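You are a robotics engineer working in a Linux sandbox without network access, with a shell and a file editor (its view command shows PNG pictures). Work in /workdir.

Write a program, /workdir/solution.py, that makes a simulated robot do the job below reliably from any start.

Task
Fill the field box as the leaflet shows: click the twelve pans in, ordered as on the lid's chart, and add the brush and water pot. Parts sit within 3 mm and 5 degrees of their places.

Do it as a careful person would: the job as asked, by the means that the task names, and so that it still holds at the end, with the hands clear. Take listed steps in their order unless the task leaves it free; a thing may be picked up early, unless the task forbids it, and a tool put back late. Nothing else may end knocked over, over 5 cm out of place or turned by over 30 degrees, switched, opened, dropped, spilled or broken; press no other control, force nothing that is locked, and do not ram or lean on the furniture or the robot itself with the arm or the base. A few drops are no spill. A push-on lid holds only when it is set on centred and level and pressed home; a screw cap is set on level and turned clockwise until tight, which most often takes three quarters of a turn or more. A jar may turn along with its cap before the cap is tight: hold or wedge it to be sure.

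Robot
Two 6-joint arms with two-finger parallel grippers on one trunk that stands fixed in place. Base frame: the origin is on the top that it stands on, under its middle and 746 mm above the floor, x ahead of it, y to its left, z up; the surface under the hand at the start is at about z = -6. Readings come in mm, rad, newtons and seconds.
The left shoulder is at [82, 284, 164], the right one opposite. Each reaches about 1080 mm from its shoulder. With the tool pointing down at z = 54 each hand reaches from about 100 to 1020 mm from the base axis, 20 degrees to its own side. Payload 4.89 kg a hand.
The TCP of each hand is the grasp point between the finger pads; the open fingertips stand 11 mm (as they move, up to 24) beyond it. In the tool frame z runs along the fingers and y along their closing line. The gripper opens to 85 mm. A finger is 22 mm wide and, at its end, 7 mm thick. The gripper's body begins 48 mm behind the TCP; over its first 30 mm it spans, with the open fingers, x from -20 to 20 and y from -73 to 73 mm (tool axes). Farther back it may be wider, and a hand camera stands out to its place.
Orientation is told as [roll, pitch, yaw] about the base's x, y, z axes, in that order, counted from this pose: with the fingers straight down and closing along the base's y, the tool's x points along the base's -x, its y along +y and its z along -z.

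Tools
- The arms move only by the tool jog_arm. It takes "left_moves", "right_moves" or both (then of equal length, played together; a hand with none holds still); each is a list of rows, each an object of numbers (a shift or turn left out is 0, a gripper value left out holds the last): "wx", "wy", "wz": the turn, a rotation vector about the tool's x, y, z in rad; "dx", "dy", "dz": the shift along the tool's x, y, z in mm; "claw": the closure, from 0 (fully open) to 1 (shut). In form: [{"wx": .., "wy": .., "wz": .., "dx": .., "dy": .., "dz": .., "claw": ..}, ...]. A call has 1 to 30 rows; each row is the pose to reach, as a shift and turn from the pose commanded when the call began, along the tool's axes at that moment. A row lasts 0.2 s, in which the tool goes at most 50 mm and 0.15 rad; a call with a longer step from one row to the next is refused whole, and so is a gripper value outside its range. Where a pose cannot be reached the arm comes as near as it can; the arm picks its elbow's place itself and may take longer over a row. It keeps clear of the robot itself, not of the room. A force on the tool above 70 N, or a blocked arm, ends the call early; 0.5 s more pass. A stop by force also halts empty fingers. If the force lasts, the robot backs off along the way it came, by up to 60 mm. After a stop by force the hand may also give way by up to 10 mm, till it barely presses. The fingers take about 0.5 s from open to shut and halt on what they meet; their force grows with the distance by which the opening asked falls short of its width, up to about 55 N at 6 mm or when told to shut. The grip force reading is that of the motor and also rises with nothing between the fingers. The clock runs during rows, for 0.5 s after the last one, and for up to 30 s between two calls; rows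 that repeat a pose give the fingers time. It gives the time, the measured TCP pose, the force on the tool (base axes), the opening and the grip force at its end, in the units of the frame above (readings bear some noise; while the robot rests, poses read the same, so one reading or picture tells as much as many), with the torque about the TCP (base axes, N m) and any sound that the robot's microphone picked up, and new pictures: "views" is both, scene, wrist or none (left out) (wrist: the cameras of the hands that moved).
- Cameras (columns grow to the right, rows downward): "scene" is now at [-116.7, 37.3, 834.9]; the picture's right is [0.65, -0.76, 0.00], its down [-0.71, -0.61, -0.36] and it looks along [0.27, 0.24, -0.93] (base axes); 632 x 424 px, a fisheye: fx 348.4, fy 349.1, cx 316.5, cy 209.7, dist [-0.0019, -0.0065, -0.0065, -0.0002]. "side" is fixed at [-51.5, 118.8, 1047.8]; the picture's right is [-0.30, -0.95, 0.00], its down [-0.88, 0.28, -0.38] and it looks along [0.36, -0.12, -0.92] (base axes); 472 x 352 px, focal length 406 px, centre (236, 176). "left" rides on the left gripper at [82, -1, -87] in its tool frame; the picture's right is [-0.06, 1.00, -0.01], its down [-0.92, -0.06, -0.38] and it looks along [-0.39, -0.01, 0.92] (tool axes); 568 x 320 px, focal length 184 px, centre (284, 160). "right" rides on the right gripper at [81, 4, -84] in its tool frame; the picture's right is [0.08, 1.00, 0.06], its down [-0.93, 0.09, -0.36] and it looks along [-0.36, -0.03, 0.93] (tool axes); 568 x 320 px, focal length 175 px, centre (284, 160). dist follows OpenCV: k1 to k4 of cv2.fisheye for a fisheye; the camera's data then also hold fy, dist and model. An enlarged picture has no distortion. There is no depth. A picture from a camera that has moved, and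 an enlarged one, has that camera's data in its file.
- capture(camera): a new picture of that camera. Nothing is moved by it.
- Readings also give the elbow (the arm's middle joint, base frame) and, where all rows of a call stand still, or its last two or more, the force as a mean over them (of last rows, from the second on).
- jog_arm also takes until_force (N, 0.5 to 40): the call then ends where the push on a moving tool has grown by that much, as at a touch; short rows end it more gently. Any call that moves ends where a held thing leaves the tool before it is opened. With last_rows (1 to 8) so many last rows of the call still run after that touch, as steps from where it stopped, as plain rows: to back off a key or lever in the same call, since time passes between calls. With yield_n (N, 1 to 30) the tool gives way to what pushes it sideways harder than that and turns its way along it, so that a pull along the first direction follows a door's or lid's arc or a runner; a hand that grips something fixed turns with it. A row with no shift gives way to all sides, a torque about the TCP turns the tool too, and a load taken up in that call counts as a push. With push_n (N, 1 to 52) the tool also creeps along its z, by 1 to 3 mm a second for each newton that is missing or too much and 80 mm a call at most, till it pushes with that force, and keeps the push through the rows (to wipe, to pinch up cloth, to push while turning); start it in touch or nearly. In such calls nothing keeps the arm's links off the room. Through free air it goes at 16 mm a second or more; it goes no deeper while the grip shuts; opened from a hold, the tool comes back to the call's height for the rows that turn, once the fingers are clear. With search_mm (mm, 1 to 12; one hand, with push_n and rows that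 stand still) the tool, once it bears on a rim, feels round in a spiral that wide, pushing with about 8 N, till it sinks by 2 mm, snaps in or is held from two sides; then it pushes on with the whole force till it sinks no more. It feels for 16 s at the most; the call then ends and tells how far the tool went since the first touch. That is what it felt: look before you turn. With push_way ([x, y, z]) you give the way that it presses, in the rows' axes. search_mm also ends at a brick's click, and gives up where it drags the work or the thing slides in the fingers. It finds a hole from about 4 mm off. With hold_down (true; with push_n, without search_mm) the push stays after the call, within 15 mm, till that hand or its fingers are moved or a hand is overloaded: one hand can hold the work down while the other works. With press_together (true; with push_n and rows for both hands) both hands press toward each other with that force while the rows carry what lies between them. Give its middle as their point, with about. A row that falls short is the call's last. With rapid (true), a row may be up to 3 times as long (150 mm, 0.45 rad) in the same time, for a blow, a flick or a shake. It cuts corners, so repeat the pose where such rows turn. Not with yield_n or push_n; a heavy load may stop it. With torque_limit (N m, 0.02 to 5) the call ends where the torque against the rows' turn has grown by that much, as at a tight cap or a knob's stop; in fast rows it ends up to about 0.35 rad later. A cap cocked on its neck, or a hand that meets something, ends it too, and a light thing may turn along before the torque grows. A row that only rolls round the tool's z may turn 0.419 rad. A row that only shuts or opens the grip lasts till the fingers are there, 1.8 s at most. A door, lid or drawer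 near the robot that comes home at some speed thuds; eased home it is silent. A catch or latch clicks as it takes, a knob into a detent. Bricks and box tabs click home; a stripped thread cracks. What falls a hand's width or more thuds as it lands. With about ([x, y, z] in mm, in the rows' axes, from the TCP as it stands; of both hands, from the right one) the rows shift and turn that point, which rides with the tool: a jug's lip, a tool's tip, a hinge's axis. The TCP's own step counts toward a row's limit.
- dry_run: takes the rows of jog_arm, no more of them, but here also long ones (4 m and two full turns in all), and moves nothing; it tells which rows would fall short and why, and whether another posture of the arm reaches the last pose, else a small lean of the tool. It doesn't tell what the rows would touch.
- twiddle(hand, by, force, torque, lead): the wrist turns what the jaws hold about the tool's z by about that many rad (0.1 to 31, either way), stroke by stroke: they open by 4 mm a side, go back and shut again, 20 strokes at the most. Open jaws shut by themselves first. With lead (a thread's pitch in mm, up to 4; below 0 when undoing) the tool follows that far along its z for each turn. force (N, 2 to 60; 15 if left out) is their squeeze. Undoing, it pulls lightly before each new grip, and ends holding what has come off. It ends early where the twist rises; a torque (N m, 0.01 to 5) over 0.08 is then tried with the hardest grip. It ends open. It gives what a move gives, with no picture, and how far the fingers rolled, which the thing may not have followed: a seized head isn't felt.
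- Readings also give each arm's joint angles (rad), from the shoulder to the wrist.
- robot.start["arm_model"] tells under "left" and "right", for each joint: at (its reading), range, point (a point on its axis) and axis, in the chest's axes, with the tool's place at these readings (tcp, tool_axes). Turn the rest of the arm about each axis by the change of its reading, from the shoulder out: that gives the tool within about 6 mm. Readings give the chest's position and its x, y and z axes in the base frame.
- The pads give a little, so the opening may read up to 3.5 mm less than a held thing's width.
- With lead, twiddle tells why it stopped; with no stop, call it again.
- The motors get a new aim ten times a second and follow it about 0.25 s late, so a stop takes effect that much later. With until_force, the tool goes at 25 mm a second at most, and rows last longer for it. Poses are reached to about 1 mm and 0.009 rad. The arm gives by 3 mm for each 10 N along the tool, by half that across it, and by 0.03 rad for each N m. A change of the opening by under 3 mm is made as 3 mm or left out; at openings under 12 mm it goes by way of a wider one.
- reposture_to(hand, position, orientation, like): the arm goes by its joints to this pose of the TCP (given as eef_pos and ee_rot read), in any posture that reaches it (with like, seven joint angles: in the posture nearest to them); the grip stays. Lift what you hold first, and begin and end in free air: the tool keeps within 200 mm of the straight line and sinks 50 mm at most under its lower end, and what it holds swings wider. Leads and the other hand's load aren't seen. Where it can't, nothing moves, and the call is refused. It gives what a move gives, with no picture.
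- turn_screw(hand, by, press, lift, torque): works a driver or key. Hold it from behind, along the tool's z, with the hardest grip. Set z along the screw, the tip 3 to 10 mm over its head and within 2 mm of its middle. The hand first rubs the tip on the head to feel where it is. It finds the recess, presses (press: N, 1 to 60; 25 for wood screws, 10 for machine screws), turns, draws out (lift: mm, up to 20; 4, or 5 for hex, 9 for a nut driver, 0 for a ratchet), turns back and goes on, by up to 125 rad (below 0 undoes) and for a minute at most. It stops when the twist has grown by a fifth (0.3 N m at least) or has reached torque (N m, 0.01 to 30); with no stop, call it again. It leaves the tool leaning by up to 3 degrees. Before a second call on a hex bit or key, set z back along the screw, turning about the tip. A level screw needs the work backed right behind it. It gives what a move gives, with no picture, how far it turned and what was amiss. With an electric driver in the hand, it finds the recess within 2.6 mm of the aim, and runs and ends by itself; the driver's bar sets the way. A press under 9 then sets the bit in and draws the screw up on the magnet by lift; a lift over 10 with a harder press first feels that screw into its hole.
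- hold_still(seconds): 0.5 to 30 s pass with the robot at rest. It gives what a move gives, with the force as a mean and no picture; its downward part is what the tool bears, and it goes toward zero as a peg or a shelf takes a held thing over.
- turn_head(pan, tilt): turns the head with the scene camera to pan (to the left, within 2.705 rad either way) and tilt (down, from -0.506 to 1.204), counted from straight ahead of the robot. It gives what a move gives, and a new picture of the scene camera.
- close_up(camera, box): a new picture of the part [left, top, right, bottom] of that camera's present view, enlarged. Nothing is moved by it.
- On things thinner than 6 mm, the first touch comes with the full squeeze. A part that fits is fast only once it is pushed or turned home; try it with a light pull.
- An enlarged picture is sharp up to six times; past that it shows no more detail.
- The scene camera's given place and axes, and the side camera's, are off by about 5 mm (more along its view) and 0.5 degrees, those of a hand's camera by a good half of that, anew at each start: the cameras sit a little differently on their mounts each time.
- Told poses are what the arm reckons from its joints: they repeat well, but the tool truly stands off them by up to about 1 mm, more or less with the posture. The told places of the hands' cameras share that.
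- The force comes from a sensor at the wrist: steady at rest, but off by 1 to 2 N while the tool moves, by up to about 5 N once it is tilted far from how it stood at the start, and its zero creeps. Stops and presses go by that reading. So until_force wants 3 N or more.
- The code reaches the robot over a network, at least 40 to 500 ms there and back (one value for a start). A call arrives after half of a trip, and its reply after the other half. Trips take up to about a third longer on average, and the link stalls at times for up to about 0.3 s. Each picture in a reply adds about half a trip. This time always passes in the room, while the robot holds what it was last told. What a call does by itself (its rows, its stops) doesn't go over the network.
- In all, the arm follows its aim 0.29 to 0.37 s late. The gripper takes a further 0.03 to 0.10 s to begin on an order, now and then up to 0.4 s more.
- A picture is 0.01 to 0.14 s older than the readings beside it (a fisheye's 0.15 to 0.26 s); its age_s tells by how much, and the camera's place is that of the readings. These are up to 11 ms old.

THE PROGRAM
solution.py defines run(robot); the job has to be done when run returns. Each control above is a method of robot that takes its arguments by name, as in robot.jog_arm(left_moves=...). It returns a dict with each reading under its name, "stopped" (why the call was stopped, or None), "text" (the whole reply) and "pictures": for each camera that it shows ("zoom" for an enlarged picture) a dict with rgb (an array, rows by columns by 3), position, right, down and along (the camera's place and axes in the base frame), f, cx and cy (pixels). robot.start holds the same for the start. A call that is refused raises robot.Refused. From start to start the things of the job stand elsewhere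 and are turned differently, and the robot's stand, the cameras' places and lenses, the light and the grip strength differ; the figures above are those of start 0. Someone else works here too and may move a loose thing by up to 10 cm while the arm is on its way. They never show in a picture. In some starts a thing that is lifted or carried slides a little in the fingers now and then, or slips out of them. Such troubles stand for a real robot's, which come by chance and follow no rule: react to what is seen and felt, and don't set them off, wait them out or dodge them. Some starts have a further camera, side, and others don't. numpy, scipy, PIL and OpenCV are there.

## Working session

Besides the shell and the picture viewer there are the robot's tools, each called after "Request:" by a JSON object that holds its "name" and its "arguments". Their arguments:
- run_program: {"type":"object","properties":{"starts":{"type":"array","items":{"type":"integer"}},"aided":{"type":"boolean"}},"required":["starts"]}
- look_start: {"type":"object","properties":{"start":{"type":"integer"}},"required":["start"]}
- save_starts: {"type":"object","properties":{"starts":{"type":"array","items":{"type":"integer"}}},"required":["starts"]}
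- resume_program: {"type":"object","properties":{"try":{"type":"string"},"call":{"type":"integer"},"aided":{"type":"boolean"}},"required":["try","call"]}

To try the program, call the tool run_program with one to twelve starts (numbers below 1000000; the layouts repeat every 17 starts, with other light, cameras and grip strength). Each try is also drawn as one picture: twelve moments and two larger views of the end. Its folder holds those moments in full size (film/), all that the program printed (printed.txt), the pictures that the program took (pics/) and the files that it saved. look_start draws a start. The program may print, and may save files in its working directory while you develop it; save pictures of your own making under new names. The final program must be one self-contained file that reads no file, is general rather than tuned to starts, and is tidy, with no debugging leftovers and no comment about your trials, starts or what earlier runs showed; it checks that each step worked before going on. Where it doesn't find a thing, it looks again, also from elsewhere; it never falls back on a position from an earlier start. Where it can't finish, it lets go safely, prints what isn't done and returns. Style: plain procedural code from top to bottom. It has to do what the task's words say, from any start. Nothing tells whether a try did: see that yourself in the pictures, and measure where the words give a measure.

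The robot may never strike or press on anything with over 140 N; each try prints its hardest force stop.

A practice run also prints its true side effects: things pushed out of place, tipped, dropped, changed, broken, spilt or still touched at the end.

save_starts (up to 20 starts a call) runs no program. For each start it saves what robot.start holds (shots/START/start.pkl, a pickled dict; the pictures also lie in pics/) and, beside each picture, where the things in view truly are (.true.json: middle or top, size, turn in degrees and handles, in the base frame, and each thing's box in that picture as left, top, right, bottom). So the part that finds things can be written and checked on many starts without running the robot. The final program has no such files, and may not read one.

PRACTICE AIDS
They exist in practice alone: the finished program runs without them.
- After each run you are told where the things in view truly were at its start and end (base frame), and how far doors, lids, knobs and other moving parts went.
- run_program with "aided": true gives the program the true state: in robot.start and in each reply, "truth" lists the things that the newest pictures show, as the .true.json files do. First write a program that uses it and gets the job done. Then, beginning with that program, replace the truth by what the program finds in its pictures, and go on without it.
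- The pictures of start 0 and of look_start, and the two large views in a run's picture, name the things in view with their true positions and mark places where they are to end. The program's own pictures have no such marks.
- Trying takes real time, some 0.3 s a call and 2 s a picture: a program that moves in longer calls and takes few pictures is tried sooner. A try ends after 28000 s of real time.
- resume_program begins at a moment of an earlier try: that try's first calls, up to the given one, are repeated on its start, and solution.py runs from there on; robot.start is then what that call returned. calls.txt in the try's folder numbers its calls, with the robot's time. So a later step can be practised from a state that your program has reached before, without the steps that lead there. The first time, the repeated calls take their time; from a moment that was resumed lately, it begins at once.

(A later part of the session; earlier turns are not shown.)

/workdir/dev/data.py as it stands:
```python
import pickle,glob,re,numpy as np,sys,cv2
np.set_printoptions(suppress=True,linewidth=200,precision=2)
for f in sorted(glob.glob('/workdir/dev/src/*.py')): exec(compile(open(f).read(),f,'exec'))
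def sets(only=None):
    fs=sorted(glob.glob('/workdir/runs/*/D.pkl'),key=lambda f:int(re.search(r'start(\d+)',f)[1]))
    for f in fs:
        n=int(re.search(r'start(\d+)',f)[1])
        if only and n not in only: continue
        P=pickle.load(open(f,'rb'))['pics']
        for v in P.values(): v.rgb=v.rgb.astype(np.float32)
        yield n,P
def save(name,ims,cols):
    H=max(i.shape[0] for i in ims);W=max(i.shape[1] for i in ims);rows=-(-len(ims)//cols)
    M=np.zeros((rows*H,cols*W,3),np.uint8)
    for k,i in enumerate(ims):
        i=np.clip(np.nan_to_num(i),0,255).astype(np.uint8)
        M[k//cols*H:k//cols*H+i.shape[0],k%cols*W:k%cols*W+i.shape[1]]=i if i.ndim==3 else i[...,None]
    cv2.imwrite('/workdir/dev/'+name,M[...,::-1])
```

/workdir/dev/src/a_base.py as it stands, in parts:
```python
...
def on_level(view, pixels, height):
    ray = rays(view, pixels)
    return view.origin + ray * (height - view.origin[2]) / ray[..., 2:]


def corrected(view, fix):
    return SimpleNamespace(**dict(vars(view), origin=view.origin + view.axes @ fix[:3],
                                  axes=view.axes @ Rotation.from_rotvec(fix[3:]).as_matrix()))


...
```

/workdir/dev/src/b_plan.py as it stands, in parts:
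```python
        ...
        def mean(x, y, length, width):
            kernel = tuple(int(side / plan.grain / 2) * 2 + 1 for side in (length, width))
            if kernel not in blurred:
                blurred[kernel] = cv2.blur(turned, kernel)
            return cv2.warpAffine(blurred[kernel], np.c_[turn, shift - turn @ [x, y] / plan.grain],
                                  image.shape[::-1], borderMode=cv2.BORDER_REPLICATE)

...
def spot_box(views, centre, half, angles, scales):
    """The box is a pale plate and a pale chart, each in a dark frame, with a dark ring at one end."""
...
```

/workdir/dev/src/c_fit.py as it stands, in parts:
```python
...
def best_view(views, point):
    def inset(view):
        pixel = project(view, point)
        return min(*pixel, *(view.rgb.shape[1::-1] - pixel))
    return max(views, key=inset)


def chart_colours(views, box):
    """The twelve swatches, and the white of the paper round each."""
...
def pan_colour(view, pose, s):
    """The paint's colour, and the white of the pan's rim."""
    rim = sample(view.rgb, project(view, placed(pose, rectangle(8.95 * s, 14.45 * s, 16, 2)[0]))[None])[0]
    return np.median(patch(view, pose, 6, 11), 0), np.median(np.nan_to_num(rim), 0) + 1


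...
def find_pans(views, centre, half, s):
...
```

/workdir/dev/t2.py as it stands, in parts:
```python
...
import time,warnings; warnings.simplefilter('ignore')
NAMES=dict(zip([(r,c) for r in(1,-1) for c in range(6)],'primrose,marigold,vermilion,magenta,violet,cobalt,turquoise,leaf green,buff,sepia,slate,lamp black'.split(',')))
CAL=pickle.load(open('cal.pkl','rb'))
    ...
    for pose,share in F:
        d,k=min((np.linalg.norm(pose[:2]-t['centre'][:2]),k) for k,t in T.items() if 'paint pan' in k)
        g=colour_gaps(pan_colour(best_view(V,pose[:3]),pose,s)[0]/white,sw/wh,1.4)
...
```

```bash
cd /workdir/dev; cat > t3.py <<'E'
from data import *
import time,warnings; warnings.simplefilter('ignore')
NAMES=dict(zip([(r,c) for r in(1,-1) for c in range(6)],'primrose,marigold,vermilion,magenta,violet,cobalt,turquoise,leaf green,buff,sepia,slate,lamp black'.split(',')))
N=[NAMES[q]+' paint pan' for q in SEATS]
CAL=pickle.load(open('cal.pkl','rb')); out=[]
for n,P in sets(range(2,14)):
    b=CAL.get((n,'left'),CAL.get((n,'right')))[:5]; s=b[4]; z=b[2]-4.5*s
    V=[v for k,v in P.items() if k[0]=='s']; T=V[-1].truth
    p=spot_box(V,b[:3],(220,220),[b[3]],[s])[0]; V=[corrected(v,np.r_[(b[:3]-p)@v.axes,0,0,0]) for v in V]
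    jobs=[('scene',V,chart_colours(V,b),np.array([300,0,z+13]),(320,620))]
    for h,ks in(('left',('brush0','brush1','h200_400')),('right',('pot0','h200_-400'))):
        if (n,h) in CAL:
            v=CAL[n,h]; ch=chart_colours([corrected(P[h+'box1'],v[5:])],v)
            for k in ks:
                w=corrected(P[k],v[5:]); jobs.append((k,[w],ch,on_level(w,np.array([284,160.]),z+13),(170,170)))
    for k,W,(sw,wh),c,half in jobs:
        for pose,share in find_pans(W,c,half,s):
            d,nm=min((np.linalg.norm(pose[:2]-t['centre'][:2]),k) for k,t in T.items() if 'paint pan' in k)
            if d<14 and share>.8: out.append((n,k,N.index(nm),*pan_colour(best_view(W,pose[:3]),pose,s),sw,wh))
pickle.dump(out,open('col.pkl','wb'))
E
python t3.py; cat > t4.py <<'E'
from data import *
O=pickle.load(open('col.pkl','rb'))
M=np.zeros((12*40,1600,3))
for i in range(12):
    a=[o for o in O if o[2]==i and o[1]=='scene']; b=[o for o in O if o[2]==i and o[1][0] in 'bp']
    f=lambda x:f'{np.mean(x,0)}~{np.std(x,0).max():.2f}' if len(x) else ''
    print(i,'scene sw',f([o[5][i]/o[6][i] for o in a]),'pan',f([o[3]/np.median(o[6],0) for o in a]),'hand sw',f([o[5][i]/o[6][i] for o in b]),'pan',f([o[3]/o[4] for o in b]),len(b))
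    for k,o in enumerate(a+b):
        x=k*70+(40 if k>=len(a) else 0); M[i*40:i*40+36,x:x+22]=o[5][i]; M[i*40:i*40+36,x+22:x+44]=o[3]; M[i*40:i*40+18,x+44:x+60]=o[6][i];M[i*40+18:i*40+36,x+44:x+60]=o[4]
save('a.png',[M],1)
E
python t4.py
```

```text
0 scene sw [0.93 0.86 0.13]~0.06 pan [0.95 0.9  0.13]~0.12 hand sw  pan  0
1 scene sw [0.95 0.6  0.16]~0.05 pan [0.98 0.6  0.15]~0.11 hand sw [0.92 0.61 0.11]~0.02 pan [0.87 0.58 0.08]~0.06 2
2 scene sw [0.91 0.35 0.66]~0.05 pan [0.94 0.32 0.68]~0.11 hand sw [0.91 0.33 0.69]~0.03 pan [0.96 0.36 0.69]~0.07 3
3 scene sw [0.86 0.24 0.21]~0.05 pan [0.88 0.19 0.13]~0.06 hand sw [0.9  0.18 0.21]~0.00 pan [0.86 0.17 0.07]~0.00 1
4 scene sw [0.49 0.28 0.69]~0.04 pan [0.42 0.21 0.69]~0.10 hand sw  pan  0
5 scene sw [0.22 0.4  0.84]~0.05 pan [0.16 0.36 0.9 ]~0.09 hand sw [0.23 0.36 0.8 ]~0.00 pan [0.15 0.27 0.8 ]~0.00 2
6 scene sw [0.18 0.73 0.76]~0.04 pan [0.08 0.67 0.73]~0.08 hand sw [0.17 0.72 0.79]~0.02 pan [0.1  0.63 0.65]~0.04 3
7 scene sw [0.33 0.66 0.26]~0.03 pan [0.26 0.65 0.19]~0.06 hand sw [0.35 0.63 0.26]~0.00 pan [0.3  0.62 0.18]~0.00 1
8 scene sw [0.53 0.36 0.24]~0.02 pan [0.43 0.26 0.14]~0.07 hand sw [0.48 0.35 0.23]~0.00 pan [0.36 0.18 0.04]~0.00 1
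9 scene sw [0.88 0.78 0.59]~0.03 pan [0.86 0.75 0.52]~0.07 hand sw [0.88 0.78 0.59]~0.00 pan [0.93 0.83 0.62]~0.02 2
10 scene sw [0.55 0.58 0.6 ]~0.03 pan [0.54 0.58 0.62]~0.06 hand sw [0.54 0.56 0.58]~0.01 pan [0.58 0.62 0.65]~0.07 2
11 scene sw [0.21 0.22 0.23]~0.02 pan [0.13 0.13 0.14]~0.05 hand sw [0.2  0.21 0.23]~0.00 pan [0.16 0.16 0.18]~0.05 2
```

View /workdir/dev/a.png

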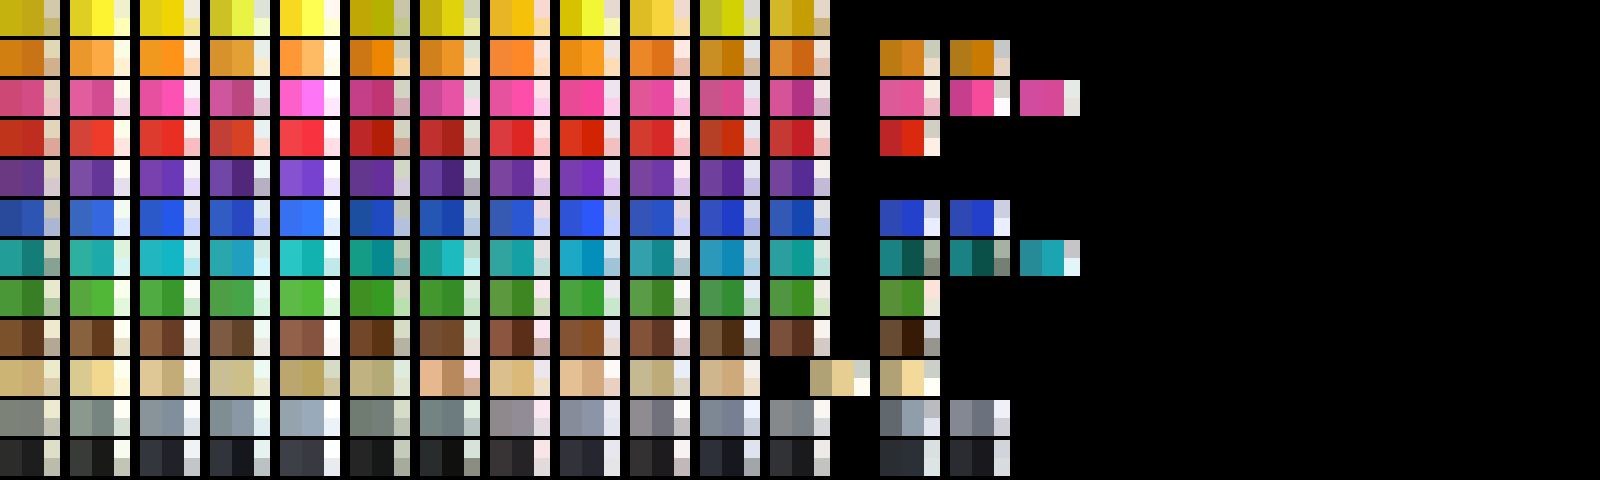

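```bash
cd /workdir; grep -h "fall short" runs/*/printed.txt | cut -c1-700 | awk 'NR%12==1' | head -6; cd dev; cat > t4.py <<'E'
from data import *
O=pickle.load(open('col.pkl','rb'))
for lee in(1.15,1.3):
  for w in((1,1,1),(1,1.5,.8)):
    m=[]
    for n,k,i,c,rim,sw,wh in O:
        for white in([np.median(wh,0)] if k=='scene' else [np.median(wh,0)*(rim/np.median(wh,0)).max()]):
            g=np.linalg.norm((np.geomspace(1/lee,lee,9)[:,None,None]*c/white-(sw/wh-.08)/.92)*w,axis=2).min(0)
            m.append((round(np.delete(g,i).min()-g[i],2).item(),round(g[i],2).item(),n,k[:3],i))
    print(lee,w,sorted(m)[:5],max(x[1] for x in m))
E
python t4.py
```

```text
[45, 98, 10] -170 left hand would fall short: row 4 (row 4: the arm would meet the robot's body; short by 5.0 mm and 0.0 rad; no clear posture reaches the last pose from here; it does with the tool turned by [-0.157, -0.209, 0.0] rad about the base axes) {'stopped': None, 'left hand would fall short': "row 4 (row 4: the arm would meet the robot's body; short by 5.0 mm and 0.0 rad; no clear posture reaches the last pose from here; it does with the tool turned by [-0.157, -0.209, 0.0] rad about the base axes)", 'pictures': {}}
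[62, 62, 10] 90 left hand would fall short: row 4 (row 4: the arm would meet the robot's body; short by 49.0 mm and 0.0 rad; no clear posture reaches the last pose from here; it does with the tool turned by [-0.192, -0.192, 0.0] rad about the base axes) {'stopped': None, 'left hand would fall short': "row 4 (row 4: the arm would meet the robot's body; short by 49.0 mm and 0.0 rad; no clear posture reaches the last pose from here; it does with the tool turned by [-0.192, -0.192, 0.0] rad about the base axes)", 'pictures': {}}
[188, 319, 10] -90 left hand would fall short: row 3, 4 (row 3: the arm would meet the robot's body; short by 80.0 mm and 0.0 rad; no clear posture reaches the last pose from here; it does with the tool turned by [0.262, 0.0, 0.0] rad about the base axes) {'stopped': None, 'left hand would fall short': "row 3, 4 (row 3: the arm would meet the robot's body; short by 80.0 mm and 0.0 rad; no clear posture reaches the last pose from here; it does with the tool turned by [0.262, 0.0, 0.0] rad about the base axes)", 'pictures': {}}
[226, 433, 10] 90 left hand would fall short: row 3, 4 (row 3: the arm would meet the robot's body; short by 185.0 mm and 0.0 rad; no clear posture reaches the last pose from here; it does with the tool turned by [-0.367, 0.367, 0.0] rad about the base axes) {'stopped': None, 'left hand would fall short': "row 3, 4 (row 3: the arm would meet the robot's body; short by 185.0 mm and 0.0 rad; no clear posture reaches the last pose from here; it does with the tool turned by [-0.367, 0.367, 0.0] rad about the base axes)", 'pictures': {}}
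1.15 (1, 1, 1) [(-1.02, 1.29, 10, 'h20', 0), (-0.6, 0.87, 8, 'h20', 3), (0.02, 0.24, 6, 'sce', 1), (0.03, 0.15, 9, 'sce', 8), (0.05, 0.14, 12, 'sce', 8)] 1.29
1.15 (1, 1.5, 0.8) [(-1.24, 1.62, 10, 'h20', 0), (-0.6, 0.9, 8, 'h20', 3), (0.0, 0.17, 9, 'sce', 8), (0.0, 0.23, 6, 'sce', 1), (0.02, 0.16, 12, 'sce', 8)] 1.62
1.3 (1, 1, 1) [(-0.89, 1.16, 10, 'h20', 0), (-0.57, 0.78, 8, 'h20', 3), (0.02, 0.24, 6, 'sce', 1), (0.06, 0.09, 9, 'sce', 8), (0.06, 0.14, 12, 'bru', 8)] 1.16
1.3 (1, 1.5, 0.8) [(-1.14, 1.45, 10, 'h20', 0), (-0.55, 0.82, 8, 'h20', 3), (0.0, 0.23, 6, 'sce', 1), (0.04, 0.1, 9, 'sce', 8), (0.04, 0.14, 12, 'bru', 8)] 1.45
```

```bash
cd /workdir/dev && ls -la . src && cat src/a_base.py
```

```text
.:
total 15396
drwxr-xr-x 3 agent agent    4096 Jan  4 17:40 .
drwxr-xr-x 7 agent agent    4096 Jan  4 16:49 ..
-rw-r--r-- 1 agent agent  104963 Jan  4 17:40 a.png
-rw-r--r-- 1 agent agent  760966 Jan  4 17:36 b.png
-rw-r--r-- 1 agent agent    2613 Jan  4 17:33 cal.pkl
-rw-r--r-- 1 agent agent   30190 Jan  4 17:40 col.pkl
-rw-r--r-- 1 agent agent     943 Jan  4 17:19 data.py
-rw-r--r-- 1 agent agent    2016 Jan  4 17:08 e1.py
-rw-r--r-- 1 agent agent    2718 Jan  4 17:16 e2.py
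-rw-r--r-- 1 agent agent    3396 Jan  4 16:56 fit0.py
-rw-r--r-- 1 agent agent      30 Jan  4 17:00 last.sh
-rw-r--r-- 1 agent agent    2226 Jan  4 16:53 lib.py
-rw-r--r-- 1 agent agent    7414 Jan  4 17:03 lib2.py
-rw-r--r-- 1 agent agent 2739006 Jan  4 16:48 m1.png
-rw-r--r-- 1 agent agent 2383845 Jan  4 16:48 m2.png
-rw-r--r-- 1 agent agent 3869989 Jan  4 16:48 m3.png
-rw-r--r-- 1 agent agent 5781284 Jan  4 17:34 mean.npy
-rw-r--r-- 1 agent agent     590 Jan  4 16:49 mont.py
-rw-r--r-- 1 agent agent    1079 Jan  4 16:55 ortho.py
drwxr-xr-x 2 agent agent    4096 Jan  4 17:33 src
-rw-r--r-- 1 agent agent     688 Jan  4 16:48 summ.py
-rw-r--r-- 1 agent agent     588 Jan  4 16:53 summ2.py
-rw-r--r-- 1 agent agent     655 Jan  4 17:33 t.py
-rw-r--r-- 1 agent agent    2222 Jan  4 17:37 t2.py
-rw-r--r-- 1 agent agent    1344 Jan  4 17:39 t3.py
-rw-r--r-- 1 agent agent     516 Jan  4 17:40 t4.py
-rw-r--r-- 1 agent agent     244 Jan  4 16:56 x0.pkl

src:
total 36
drwxr-xr-x 2 agent agent 4096 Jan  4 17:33 .
drwxr-xr-x 3 agent agent 4096 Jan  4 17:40 ..
-rw-r--r-- 1 agent agent 6051 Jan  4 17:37 a_base.py
-rw-r--r-- 1 agent agent 6367 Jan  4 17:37 b_plan.py
-rw-r--r-- 1 agent agent 9680 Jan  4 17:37 c_fit.py
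from types import SimpleNamespace

import cv2
import numpy as np
from scipy.ndimage import distance_transform_edt
from scipy.optimize import linear_sum_assignment
from scipy.spatial.transform import Rotation

SIDE = {'left': 1, 'right': -1}
TOOL_DOWN = np.diag([-1.0, 1.0, -1.0])

SEATS = [(row, column) for row in (1, -1) for column in (0, 1, 3, 2, 4, 5)]
HANDLE_HALF, HANDLE_RADIUS = 56.2, 5.5


def turn_z(angle):
    return Rotation.from_euler('z', angle).as_matrix()


def wrap(angle, period=2 * np.pi):
    return (angle + period / 2) % period - period / 2


def tool_axes(pose):
    return Rotation.from_euler('xyz', pose[3:]).as_matrix() @ TOOL_DOWN


def fingertip(opening):
    """How far the fingertips stand beyond the TCP."""
    return np.sqrt(57.15 ** 2 - (opening / 2 - 5.3) ** 2) - 32.5


def measured(job, hand):
    pose = np.r_[job.reading[hand + '_eef_pos'], job.reading[hand + '_ee_rot']]
    if hand in job.aim:
        pose[5] = job.aim[hand][5] + wrap(pose[5] - job.aim[hand][5])
    return pose


def split_way(start, goals, shift, turn):
    poses = []
    for goal in goals:
        change = goal - start
        count = int(max(np.linalg.norm(change[:3]) / shift, np.linalg.norm(change[3:]) / turn)) + 1
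        poses += [start + change * (i + 1) / count for i in range(count)]
        start = goal
    return poses


def as_rows(start, poses, opening=None):
    axes = tool_axes(start)
    rows = []
    for pose in poses:
        values = np.r_[axes.T @ (pose[:3] - start[:3]), Rotation.from_matrix(axes.T @ tool_axes(pose)).as_rotvec()]
        rows.append(dict(zip(('dx', 'dy', 'dz', 'wx', 'wy', 'wz'), values.tolist())))
        if opening is not None:
            rows[-1]['claw'] = float(np.clip(1 - opening / 85, 0, 1))
    return rows


def move(job, hand, goals, opening=None, step=40, settle=3, **limits):
    """Moves the hand through the goals; tells whether it got to the last one."""
    poses = split_way(job.aim[hand], goals, step, 0.135) + [goals[-1]] * settle
    for first in range(0, len(poses), 22):
        batch = poses[first:first + 22]
        job.reading = job.robot.jog_arm(**{hand + '_moves': as_rows(job.aim[hand], batch, opening)}, **limits)
        pose = measured(job, hand)
        job.aim[hand] = batch[-1].copy()
        miss = abs(pose - batch[-1])
        if job.reading['stopped'] or miss[:3].max() > 15 or miss[3:].max() > 0.06:
            job.aim[hand] = np.where(miss > [1.5, 1.5, 0, 0.02, 0.02, 0.02], pose, batch[-1])
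            return False
    return True


def in_reach(job, hand, goals):
    rows = as_rows(job.aim[hand], split_way(job.aim[hand], goals, 400, 1.2))
    return 'fall short' not in job.robot.dry_run(**{hand + '_moves': rows})['text']


def as_view(picture):
    return SimpleNamespace(
        rgb=picture['rgb'].astype(np.float32), origin=np.array(picture['position'], float), f=picture['f'],
        axes=np.array([picture['right'], picture['down'], picture['along']], float).T,
        centre=np.array([picture['cx'], picture['cy']]), fisheye=picture.get('model') == 'fisheye')


def project(view, points):
    local = (np.asarray(points, float) - view.origin) @ view.axes
    flat = local[..., :2] / np.maximum(local[..., 2:], 1.0)
    if view.fisheye:
        radius = np.linalg.norm(flat, axis=-1, keepdims=True) + 1e-9
        flat = flat * np.arctan(radius) / radius
    return view.centre + view.f * flat


def rays(view, pixels):
    return np.concatenate([(pixels - view.centre) / view.f, np.ones(pixels.shape[:-1] + (1,))], -1) @ view.axes.T


def on_level(view, pixels, height):
    ray = rays(view, pixels)
    return view.origin + ray * (height - view.origin[2]) / ray[..., 2:]


def corrected(view, fix):
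    return SimpleNamespace(**dict(vars(view), origin=view.origin + view.axes @ fix[:3],
                                  axes=view.axes @ Rotation.from_rotvec(fix[3:]).as_matrix()))


def sample(image, pixels):
    pixels = np.clip(pixels - 0.5, -9, 9999).astype(np.float32)
    return cv2.remap(image, pixels[..., 0], pixels[..., 1], cv2.INTER_LINEAR, borderValue=(np.nan,) * 3)


def square(centre, half):
    return centre + half * np.array([[1, 1, 0], [1, -1, 0], [-1, 1, 0], [-1, -1, 0]])


def circle(radius, count=64):
    angles = np.arange(count) * 2 * np.pi / count
    return radius * np.c_[np.cos(angles), np.sin(angles), np.zeros(count)]


def lens(job, camera):
    """The camera as it stands now, without a new picture."""
    view = job.lens[camera]
    if camera not in SIDE:
        return view
    pose = measured(job, camera)
    axes = tool_axes(pose)
    return SimpleNamespace(**dict(vars(view), origin=pose[:3] + axes @ view.origin, axes=axes @ view.axes))


def look(job, camera, points):
    """An enlarged picture that takes in the points."""
    whole = lens(job, camera)
    pixels = project(whole, points)
    size = np.array(whole.rgb.shape[1::-1])
    low = np.clip(pixels.min(0), 0, size - 30)
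    high = np.clip(pixels.max(0), low + 30, size)
    view = as_view(job.robot.close_up(camera=camera, box=[int(v) for v in (*low, *high)])['pictures']['zoom'])
    return corrected(view, job.fix.get(camera, np.zeros(6)))


def begin(robot):
    job = SimpleNamespace(robot=robot, reading=robot.start, aim={}, lens={}, fix={}, base={})
    for hand in SIDE:
        job.aim[hand] = measured(job, hand)
        job.base[hand] = np.array(robot.start['arm_model'][hand]['point'][0][:2])
        view = as_view(robot.start['pictures'].get(hand) or robot.capture(camera=hand)['pictures'][hand])
        axes = tool_axes(job.aim[hand])
        view.origin, view.axes = axes.T @ (view.origin - job.aim[hand][:3]), axes.T @ view.axes
        job.lens[hand] = view
    return job


def unwound(job, hand, pose):
    """The same pose, its yaw counted so that the last joint stays within its range."""
    x, y = pose[:2] - job.base[hand]
    shoulder = np.arctan2(-SIDE[hand] * y, x) - np.arcsin(min(134 / np.hypot(x, y), 0.7))
    return np.r_[pose[:5], wrap(pose[5] + SIDE[hand] * shoulder) - SIDE[hand] * shoulder]
```

```bash
cd /workdir/dev && cat src/b_plan.py
```

```text
def plan_of(views, centre, half, grain):
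    """The views as one picture from straight above, true to scale at the centre's height."""
    corner = centre - np.r_[half, 0]
    x, y = np.meshgrid(np.arange(0, 2 * half[0], grain), np.arange(0, 2 * half[1], grain))
    points = corner + np.stack([x, y, 0 * x], -1)
    rgb = np.zeros(points.shape, np.float32)
    inset = np.ones(x.shape)
    for view in views:
        pixels = project(view, points)
        margin = np.minimum(pixels, view.rgb.shape[1::-1] - pixels).min(-1)
        blur = 0.35 * grain * view.f / np.linalg.norm(centre - view.origin)
        better = margin > inset
        rgb[better] = sample(cv2.GaussianBlur(view.rgb, (0, 0), blur), pixels)[better]
        inset[better] = margin[better]
    seen = inset > 1
    nearest = distance_transform_edt(~seen, return_distances=False, return_indices=True)
    return SimpleNamespace(rgb=rgb[tuple(nearest)], points=points, seen=seen, grain=grain)


def scan(plan, image, angles, score):
    """Scores every place of the plan at every angle; gives the best score and its angle for each place.

    score gets mean(x, y, length, width), the image's mean over that rectangle of the turned frame.
    """
    size = int(np.hypot(*image.shape)) + 2
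    best, best_angle = np.full(image.shape, -np.inf, np.float32), np.zeros(image.shape)
    for angle in angles:
        turn = turn_z(angle)[:2, :2]
        shift = np.array(image.shape[::-1]) / 2 - turn @ [size / 2, size / 2]
        turned = cv2.warpAffine(image, np.c_[turn, shift], (size, size), borderMode=cv2.BORDER_REPLICATE,
                                flags=cv2.INTER_LINEAR | cv2.WARP_INVERSE_MAP)
        blurred = {}

        def mean(x, y, length, width):
            kernel = tuple(int(side / plan.grain / 2) * 2 + 1 for side in (length, width))
            if kernel not in blurred:
                blurred[kernel] = cv2.blur(turned, kernel)
            return cv2.warpAffine(blurred[kernel], np.c_[turn, shift - turn @ [x, y] / plan.grain],
                                  image.shape[::-1], borderMode=cv2.BORDER_REPLICATE)

        value = score(mean)
        best_angle[value > best] = angle
        best = np.maximum(best, value)
    return np.where(plan.seen, best, -np.inf), best_angle


def peaks(plan, scores, angles, least, apart, most):
    scores, found = scores.copy(), []
    while len(found) < most and scores.max() > least:
        row, column = np.unravel_index(scores.argmax(), scores.shape)
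        found.append((plan.points[row, column].copy(), angles[row, column], scores[row, column]))
        cv2.circle(scores, (int(column), int(row)), int(apart / plan.grain), least, -1)
    return found


def whiteness(rgb):
    return np.log(rgb.min(-1) + 25)


def redness(rgb):
    return np.log((rgb[..., 0] + 8) / (rgb[..., 1] + 8))


def spot_box(views, centre, half, angles, scales):
    """The box is a pale plate and a pale chart, each in a dark frame, with a dark ring at one end."""
    plan = plan_of(views, centre, half, 2.0)
    image = np.log(plan.rgb.max(-1) + 25)
    found = []
    for s in scales:
        def score(mean):
            steps = [mean(0, s * inner, 140, 2) - mean(0, s * outer, 140, 2)
                     for inner, outer in ((-53, -61), (53, 61), (182, 190))]
            steps += [mean(s * side * 79, s * y, 2, 90) - mean(s * side * 86, s * y, 2, 90)
                      for side in (1, -1) for y in (0, 128)]
            steps.append(mean(0, 0, 120, 14) - mean(s * 117, 0, 30, 30))
            return np.minimum(steps, 0.8).mean(0)
        found += [(*peak, s) for peak in peaks(plan, *scan(plan, image, angles, score), 0.0, 50, 1)]
    return max(found, key=lambda peak: peak[2], default=None)


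def spot_leaflet(views, table):
    """The leaflet's foot is a pale margin between its dark edge and its printed border."""
    plan = plan_of(views, np.array([500, 0, table]), (220, 500), 1.5)

    def margin(mean, y, width):
        pale = mean(5, y, 1, width)
        return np.minimum(pale - mean(-0.5, y, 1, width), 0.3) + 4 * np.minimum(pale - mean(9.5, y, 1, width), 0.06)

    def score(mean):
        along = sum(margin(mean, y, 70) for y in range(-175, 176, 70))
        ends = sum(margin(mean, side * 195, 24) - abs(margin(mean, side * 224, 24)) for side in (1, -1))
        return (along + ends) / 8
    angles = np.radians(np.arange(-30, 30, 0.5))
    return peaks(plan, *scan(plan, whiteness(plan.rgb), angles, score), 0.1, 30, 2)


def spot_table_edge(views, table, side):
    plan = plan_of(views, np.array([520, side * 630, table]), (200, 170), 2.0)

    def score(mean):
        return np.min([abs(mean(x, 4, 90, 2) - mean(x, -4, 90, 2)) for x in (-135, -45, 45, 135)], 0)
    plan.seen &= abs(plan.points[..., 0] - 520) < 2
    return peaks(plan, *scan(plan, np.log(plan.rgb[..., 0] + 25), np.radians(np.arange(-20, 20)), score), 0.03, 20, 2)


def spot_pans(plan, s):
    def score(mean):
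        steps = [mean(side * 8.95 * s, 0, 1, 21) - mean(side * 6.2 * s, 0, 1, 21) for side in (1, -1)]
        steps += [mean(0, side * 14.45 * s, 11, 1) - mean(0, side * 11.7 * s, 11, 1) for side in (1, -1)]
        return np.min(steps, 0)
    return peaks(plan, *scan(plan, whiteness(plan.rgb), np.radians(np.arange(0, 180, 6)), score), 0.08, 14, 200)


def spot_brush(plan, s):
    def score(mean):
        return np.min([mean(x * s, 0, 20, 5) - np.maximum(mean(x * s, 9, 20, 2), mean(x * s, -9, 20, 2))
                       for x in (-45, -15, 15, 45)], 0)
    return peaks(plan, *scan(plan, redness(plan.rgb), np.radians(np.arange(0, 180, 3)), score), 0.0, 60, 2)


def spot_pots(plan, s):
    image = cv2.GaussianBlur(np.log(plan.rgb + 25), (0, 0), 0.7)
    slope = cv2.Sobel(image, -1, 1, 0) + 1j * cv2.Sobel(image, -1, 0, 1)
    edge = (slope ** 2).sum(-1) / ((abs(slope) ** 2).sum(-1) + 0.05)
    span = np.arange(-int(24 / plan.grain), int(24 / plan.grain) + 1) * plan.grain
    offset = span + 1j * span[:, None]
    scores = []
    for radius in (18.5, 21):
        ring = np.exp(-((abs(offset) - radius * s) / 0.7) ** 2)
        kernel = ring / ring.sum() * np.exp(2j * np.angle(offset))
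        scores.append(cv2.filter2D(edge.real.copy(), -1, kernel.real.copy())
                      + cv2.filter2D(edge.imag.copy(), -1, kernel.imag.copy()))
    return peaks(plan, np.mean(scores, 0), 0 * scores[0], 0.3, 35, 6)
```

```bash
cd /workdir/dev && cat src/c_fit.py
```

```text
def rectangle(half_x, half_y, count, corner):
    """Points along a rectangle's sides, and the outward direction at each."""
    along, one = np.linspace(-1, 1, count), np.ones(count)
    points = [np.c_[along * (half_x - corner), one * half_y, 0 * one],
              np.c_[one * half_x, along * (half_y - corner), 0 * one]]
    normals = np.repeat([[0, 1, 0], [1, 0, 0], [0, -1, 0], [-1, 0, 0]], count, axis=0)
    return np.vstack(points + [-side for side in points]), normals


def first_steps(colours, level, least):
    """Where the level first rises clearly along each row of colours."""
    complete = np.isfinite(colours).all((1, 2))
    colours = np.nan_to_num(colours)
    rows = np.arange(len(colours))
    rise = level(colours[:, 14:-6]) - level(colours[:, 6:-14])
    clear = rise > np.maximum(least, 0.5 * rise.max(1, keepdims=True))
    first = clear.argmax(1) + 10
    near = first[:, None] + np.arange(-4, 11)
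    change = colours[rows, first + 5] - colours[rows, first - 4]
    slope = (np.gradient(colours, axis=1)[rows[:, None], near] * change[:, None]).sum(-1)
    weights = np.maximum(slope, 0) ** 3 + 1e-9
    return (weights * near).sum(1) / weights.sum(1), complete & clear.any(1)


def fit_outline(views, image_of, outline, level, least, guess, slack, reaches, within=0.35):
    """Fits a flat outline to the edges in the views; slack tells how far each value may be off its guess.

    Gives the values and, for each view, which points of the outline lie on an edge.
    """
    points, normals = outline
    values, slack = np.array(guess, float), np.array(slack, float)
    for reach in reaches:
        edges = []
        for view in views:
            at = image_of(values, view, points)
            across = (image_of(values, view, points + np.cross([0, 0, 1], normals)) - at) @ [[0, 1], [-1, 0]]
            across /= ((image_of(values, view, points + normals) - at) * across).sum(1, keepdims=True) + 1e-9
            step = np.clip(np.median(np.linalg.norm(across, axis=1)) / 4, 0.1, 0.25)
            offsets = np.arange(-reach - 10 * step, reach + 10.5 * step, step)
            lines = image_of(values, view, points[:, None] + offsets[:, None] * normals[:, None])
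            index, found = first_steps(sample(cv2.GaussianBlur(view.rgb, (0, 0), 0.7), lines), level, least)
            edges.append((image_of(values, view, points + (offsets[0] + step * index)[:, None] * normals), across, found))
        found = np.concatenate([edge[2] for edge in edges])

        def misses(values):
            return np.concatenate([((image_of(values, view, points) - pixels) * across).sum(1)
                                   for view, (pixels, across, _) in zip(views, edges)])

        for tolerance in np.geomspace(reach, 1.5 * step, 7):
            miss = misses(values)
            slopes = np.array([misses(values + nudge) - miss for nudge in np.diag(slack) * 1e-4]) * 1e4
            weights = 10 * found / (1 + (miss / tolerance) ** 2) ** 2
            pull = slopes @ (weights * miss) + (values - guess) / (slack + 1e-12)
            values -= slack * np.linalg.solve((slopes * weights) @ slopes.T + np.eye(len(slack)), pull)
    return values, (found & (abs(misses(values)) < max(within, 3 * step))).reshape(len(views), -1)


def in_box(box, points):
    """Base coordinates of points given in the box's own frame at its nominal size."""
    return box[:3] + box[4] * np.asarray(points, float) @ turn_z(box[3]).T


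def placed(pose, points):
    return pose[:3] + np.asarray(points, float) @ Rotation.from_euler('xyz', pose[3:6]).as_matrix().T


def fit_box(views, guess, slack):
    """Fits the steel plate. The values are x, y, z, yaw and size, then a correction of the camera."""
    points, normals = rectangle(83, 57.85, 40, 4)
    eye = (views[0].origin - guess[:3]) @ turn_z(guess[3]) / guess[4]
    open_to_view = ((eye - points) * normals).sum(1) < 0.03 * eye[2]
    points, normals = points[open_to_view], normals[open_to_view]
    values, hits = fit_outline(views, lambda v, view, p: project(corrected(view, v[5:]), in_box(v, p)),
                               (points, normals), lambda rgb: -whiteness(rgb), 0.3,
                               np.r_[guess, np.zeros(6)][:11], np.r_[slack, np.zeros(6)][:11], (5, 3, 1.5))
    sides = np.c_[normals[:, 0] != 0, normals[:, 1] > 0, normals[:, 1] < 0]
    return values, (hits @ sides.astype(int)).min()


def find_box(view, near, reach, turn, scales):
    """Seeks the box round the pose near and fits it; gives None where it is not to be seen."""
    angles = near[3] + np.radians(np.arange(-turn, turn + 1, 2))
    spot = spot_box([view], near[:3], (reach + 200, reach + 200), angles, scales)
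    if spot and spot[2] > 0.35:
        slack = [9, 9, 0, 0.1, np.ptp(scales)]
        values, hits = fit_box([view], np.r_[spot[0], spot[1], spot[3]], slack)
        if hits >= 25:
            return values[:5]
    return None


def fit_camera(views, boxes):
    """Box and camera correction from three views, the first and last of them from opposite sides."""
    box = (boxes[0] + boxes[2]) / 2
    guess = np.r_[box, (box - boxes[0])[:3] @ views[0].axes, 0, 0, 0]
    return fit_box(views, guess, [9, 9, 9, 0.1, 0.05, 4, 4, 4, 0.01, 0.01, 0.01])


def fit_pan(view, guess, slack, s):
    """Fits the edge of the paint; gives the pose of the pan's top and the share of the edge that was found."""
    pose, hits = fit_outline([view], lambda v, view, p: project(view, placed(v, p)), rectangle(8.4 * s, 13.9 * s, 16, 2),
                             whiteness, 0.1, guess, slack, (3, 1.5, 1))
    return pose, hits.mean()


def fit_brush(views, guess, slack, s):
    """Fits the red handle; gives the pose of its middle, x toward the bristles, and how well it was seen."""
    def image_of(pose, view, points):
        axis = placed(pose, [1, 0, 0]) - pose[:3]
        side = np.cross(view.origin - pose[:3], axis)
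        side /= np.linalg.norm(side)
        if (view.origin - pose[:3]) @ axis < -HANDLE_HALF * s:
            points = np.where(points[..., :1] < 0, points * [1, 1, -1], points)
        return project(view, pose[:3] + s * points @ [axis, side, np.cross(axis, side)])

    sides = [[x, side * HANDLE_RADIUS, 0] for side in (1, -1) for x in np.linspace(-50, 52, 20)]
    ends = [[end * HANDLE_HALF, y, z] for end, z in ((-1, 3.5), (1, HANDLE_RADIUS)) for y in np.linspace(-1.5, 1.5, 6)]
    normals = np.repeat([[0, 1, 0], [0, -1, 0], [-1, 0, 0], [1, 0, 0]], [20, 20, 6, 6], axis=0)
    pose, hits = fit_outline(views, image_of, (np.array(sides + ends), normals), lambda rgb: -redness(rgb), 0.15,
                             guess, slack, (5, 3, 2), 0.7)
    return pose, min(hits[:, :40].mean(), 2 * hits[:, 40:].mean())


def patch(view, pose, half_x, half_y):
    x, y = np.meshgrid(np.linspace(-half_x, half_x, 40), np.linspace(-half_y, half_y, 40))
    return np.nan_to_num(sample(view.rgb, project(view, placed(pose, np.stack([x, y, 0 * x], -1))))).reshape(-1, 3)


def level_pose(point, yaw):
    return np.r_[point, 0, 0, yaw]


def best_view(views, point):
    def inset(view):
        pixel = project(view, point)
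        return min(*pixel, *(view.rgb.shape[1::-1] - pixel))
    return max(views, key=inset)


def chart_colours(views, box):
    """The twelve swatches, and the white of the paper round each."""
    colours, whites = [], []
    for row, column in SEATS:
        pose = level_pose(in_box(box, [(column - 2.5) * 25.8, 130.5 + 26.5 * row, 0]), box[3])
        view = best_view(views, pose[:3])
        colours.append(np.median(patch(view, pose, 7, 13), 0))
        whites.append(np.percentile(patch(view, pose, 14.5 * box[4], 21 * box[4]), 85, 0))
    return np.array(colours), np.array(whites) + 1


def pan_colour(view, pose, s):
    """The paint's colour, and the white of the pan's rim."""
    rim = sample(view.rgb, project(view, placed(pose, rectangle(8.95 * s, 14.45 * s, 16, 2)[0]))[None])[0]
    return np.median(patch(view, pose, 6, 11), 0), np.median(np.nan_to_num(rim), 0) + 1


def colour_gaps(colour, swatches, leeway):
    """How unlike each swatch a colour is, where it may look brighter or darker by the leeway."""
    gains = np.geomspace(1 / leeway, leeway, 9)[:, None, None]
    return np.linalg.norm(np.sqrt(gains * colour + 0.1) - np.sqrt(swatches + 0.1), axis=2).min(0)


def find_pans(views, centre, half, s):
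    poses = []
    for point, yaw, _ in spot_pans(plan_of(views, centre, half, 1.0), s):
        pose, share = fit_pan(best_view(views, point), level_pose(point, yaw), [5, 5, 5, 0.05, 0.05, 0.2], s)
        if share > 0.5 and all(np.linalg.norm((pose - other)[:2]) > 10 for other, _ in poses):
            poses.append((pose, share))
    return poses


def find_brush(views, centre, half, s):
    """The rough pose of the brush. The ferrule end is the one that goes on in yellow and then brown."""
    for point, yaw, score in spot_brush(plan_of(views, centre, half, 1.5), s):
        x, y = np.meshgrid(np.arange(-130, 131.0) * s, [-10, -2, 0, 2, 10])
        points = placed(level_pose(point, yaw), np.stack([x, y, 0 * x], -1))
        strip = np.nan_to_num(np.nanmean([sample(view.rgb, project(view, points)) for view in views], 0), nan=50)
        line = strip[1:4].mean(0)
        middle = 100 + np.convolve(redness(line), np.ones(113), 'same')[100:161].argmax()
        tint = np.log((line[:, 1] + 8) / (line[:, 2] + 8))
        odd = abs(np.log((line + 8) / (strip[[0, 4]] + 8))).sum(-1).min(0)
        ends = [tint[middle + end * 65] + odd[middle + end * np.arange(60, 88)].mean() for end in (1, -1)]
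        return level_pose(points[2, middle], yaw + np.pi * np.argmax(ends)), score, ends
    return None
```

```bash
cd /workdir/dev && cat e2.py data.py last.sh mont.py
```

```text
import pickle
def run(robot):
    job=begin(robot); D={'pics':{},'log':[]}; T={}
    class Spy:
        def __getattr__(s,n):
            def f(**k):
                r=getattr(robot,n)(**k)
                for t in r.get('truth',[]): T[t['name']]=t
                return r
            return f
    job.robot=Spy()
    for t in robot.start['truth']: T[t['name']]=t
    def shot(name,cam,pts):
        v=look(job,cam,pts); v.rgb=v.rgb.astype(np.uint8); v.truth=dict(T); v.pose=measured(job,cam) if cam in SIDE else None; v.cam=cam; D['pics'][name]=v
    def mv(h,*goals,**k):
        goals=[unwound(job,h,np.array(g,float)) for g in goals]
        if not in_reach(job,h,goals): print('no reach',h,np.round(goals[-1],1)); return False
        ok=move(job,h,goals,**k); D['log'].append((h,goals[-1],measured(job,h),job.reading[h+'_joint angles']))
        if not ok: print('FAILED',h,goals[-1],job.reading['stopped'])
        return ok
    for h in sorted(SIDE,key=lambda h:-SIDE[h]*job.aim[h][1],reverse=True):
        mv(h,np.r_[job.aim[h][:2],350,0,0,0],[480,SIDE[h]*250,350,0,0,0],opening=0)
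    job.lens['scene']=as_view(robot.turn_head(pan=0,tilt=1.15)['pictures']['scene'])
    for x in(150,470):
        for y in(-450,-150,150,450): shot(f's{x}_{y}','scene',square(np.array([x,y,0]),180))
    for h in SIDE:
        s=SIDE[h]
        mv(h,[330,s*330,350,0,0,s*1.57])
        for x,y in((200,400),(450,400)): shot(f'h{x}_{s*y}',h,square(np.array([x,s*y,0]),140))
        mv(h,[340,s*430,330,0,0,0])
    for h in SIDE:
        s=SIDE[h]
        t=T['field box']; yaw=np.radians(t['yaw']); b=np.array(t['centre'])+turn_z(yaw)@[-25,0,-5]
        mv(h,[300,s*200,300,0,0,0],[b[0]+50,b[1],220,0,0,0]); shot(h+'box0',h,square(b+[40,0,0],200))
        t=T['field box']; yaw=np.radians(t['yaw']); b=np.array(t['centre'])+turn_z(yaw)@[-25,0,-5]
        for k,(dy,z) in enumerate(((0,130),(1.57,230),(3.14,130))):
            p=b+turn_z(yaw+dy)@[35 if z<200 else 75,0,z]
            mv(h,[*p,0,0,yaw+dy]); shot(h+f'box{k+1}',h,b+circle(105))
            if k==1 and s==1: shot('chart',h,b+turn_z(yaw)@[0,125,0]+circle(80)); shot('ring',h,b+turn_z(yaw)@[116,0,0]+circle(40))
        mv(h,[300,s*150,100,0,0,0],opening=45)
        for name in(('travel brush',) if s==1 else ('steel water pot',)):
            if name not in T: continue
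            for k in range(2):
                p=np.array(T[name]['centre'])
                for dx,dy in((0,0),(40,0),(80,-s*30),(120,-s*60)):
                    if mv(h,[p[0]+dx,p[1]+dy,100+30*k+dx,0,0,s*k*1.2]): shot(name.split()[-1]+str(k),h,p+circle(90 if s==1 else 45)); break
        mv(h,[320,s*250,150,0,0,0],[340,s*430,330,0,0,0],opening=0)
    pickle.dump(D,open('D.pkl','wb'))
import pickle,glob,re,numpy as np,sys,cv2
np.set_printoptions(suppress=True,linewidth=200,precision=2)
for f in sorted(glob.glob('/workdir/dev/src/*.py')): exec(compile(open(f).read(),f,'exec'))
def sets(only=None):
    fs=sorted(glob.glob('/workdir/runs/*/D.pkl'),key=lambda f:int(re.search(r'start(\d+)',f)[1]))
    for f in fs:
        n=int(re.search(r'start(\d+)',f)[1])
        if only and n not in only: continue
        P=pickle.load(open(f,'rb'))['pics']
        for v in P.values(): v.rgb=v.rgb.astype(np.float32)
        yield n,P
def save(name,ims,cols):
    H=max(i.shape[0] for i in ims);W=max(i.shape[1] for i in ims);rows=-(-len(ims)//cols)
    M=np.zeros((rows*H,cols*W,3),np.uint8)
    for k,i in enumerate(ims):
        i=np.clip(np.nan_to_num(i),0,255).astype(np.uint8)
        M[k//cols*H:k//cols*H+i.shape[0],k%cols*W:k%cols*W+i.shape[1]]=i if i.ndim==3 else i[...,None]
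    cv2.imwrite('/workdir/dev/'+name,M[...,::-1])
ls -d /workdir/runs/*|tail -1
import sys,cv2,numpy as np
# usage: mont.py out cols scale files...
out,cols,sc=sys.argv[1],int(sys.argv[2]),float(sys.argv[3])
ims=[]
for f in sys.argv[4:]:
    i=cv2.imread(f); i=cv2.resize(i,None,fx=sc,fy=sc,interpolation=cv2.INTER_CUBIC if sc>=1 else cv2.INTER_AREA)
    cv2.putText(i,f.split('/')[-1][:-4],(3,12),0,0.4,(0,255,255),1); ims.append(i)
H=max(i.shape[0] for i in ims);W=max(i.shape[1] for i in ims)
rows=-(-len(ims)//cols)
M=np.zeros((rows*H,cols*W,3),np.uint8)
for k,i in enumerate(ims): M[k//cols*H:k//cols*H+i.shape[0],k%cols*W:k%cols*W+i.shape[1]]=i
cv2.imwrite(out,M)
```

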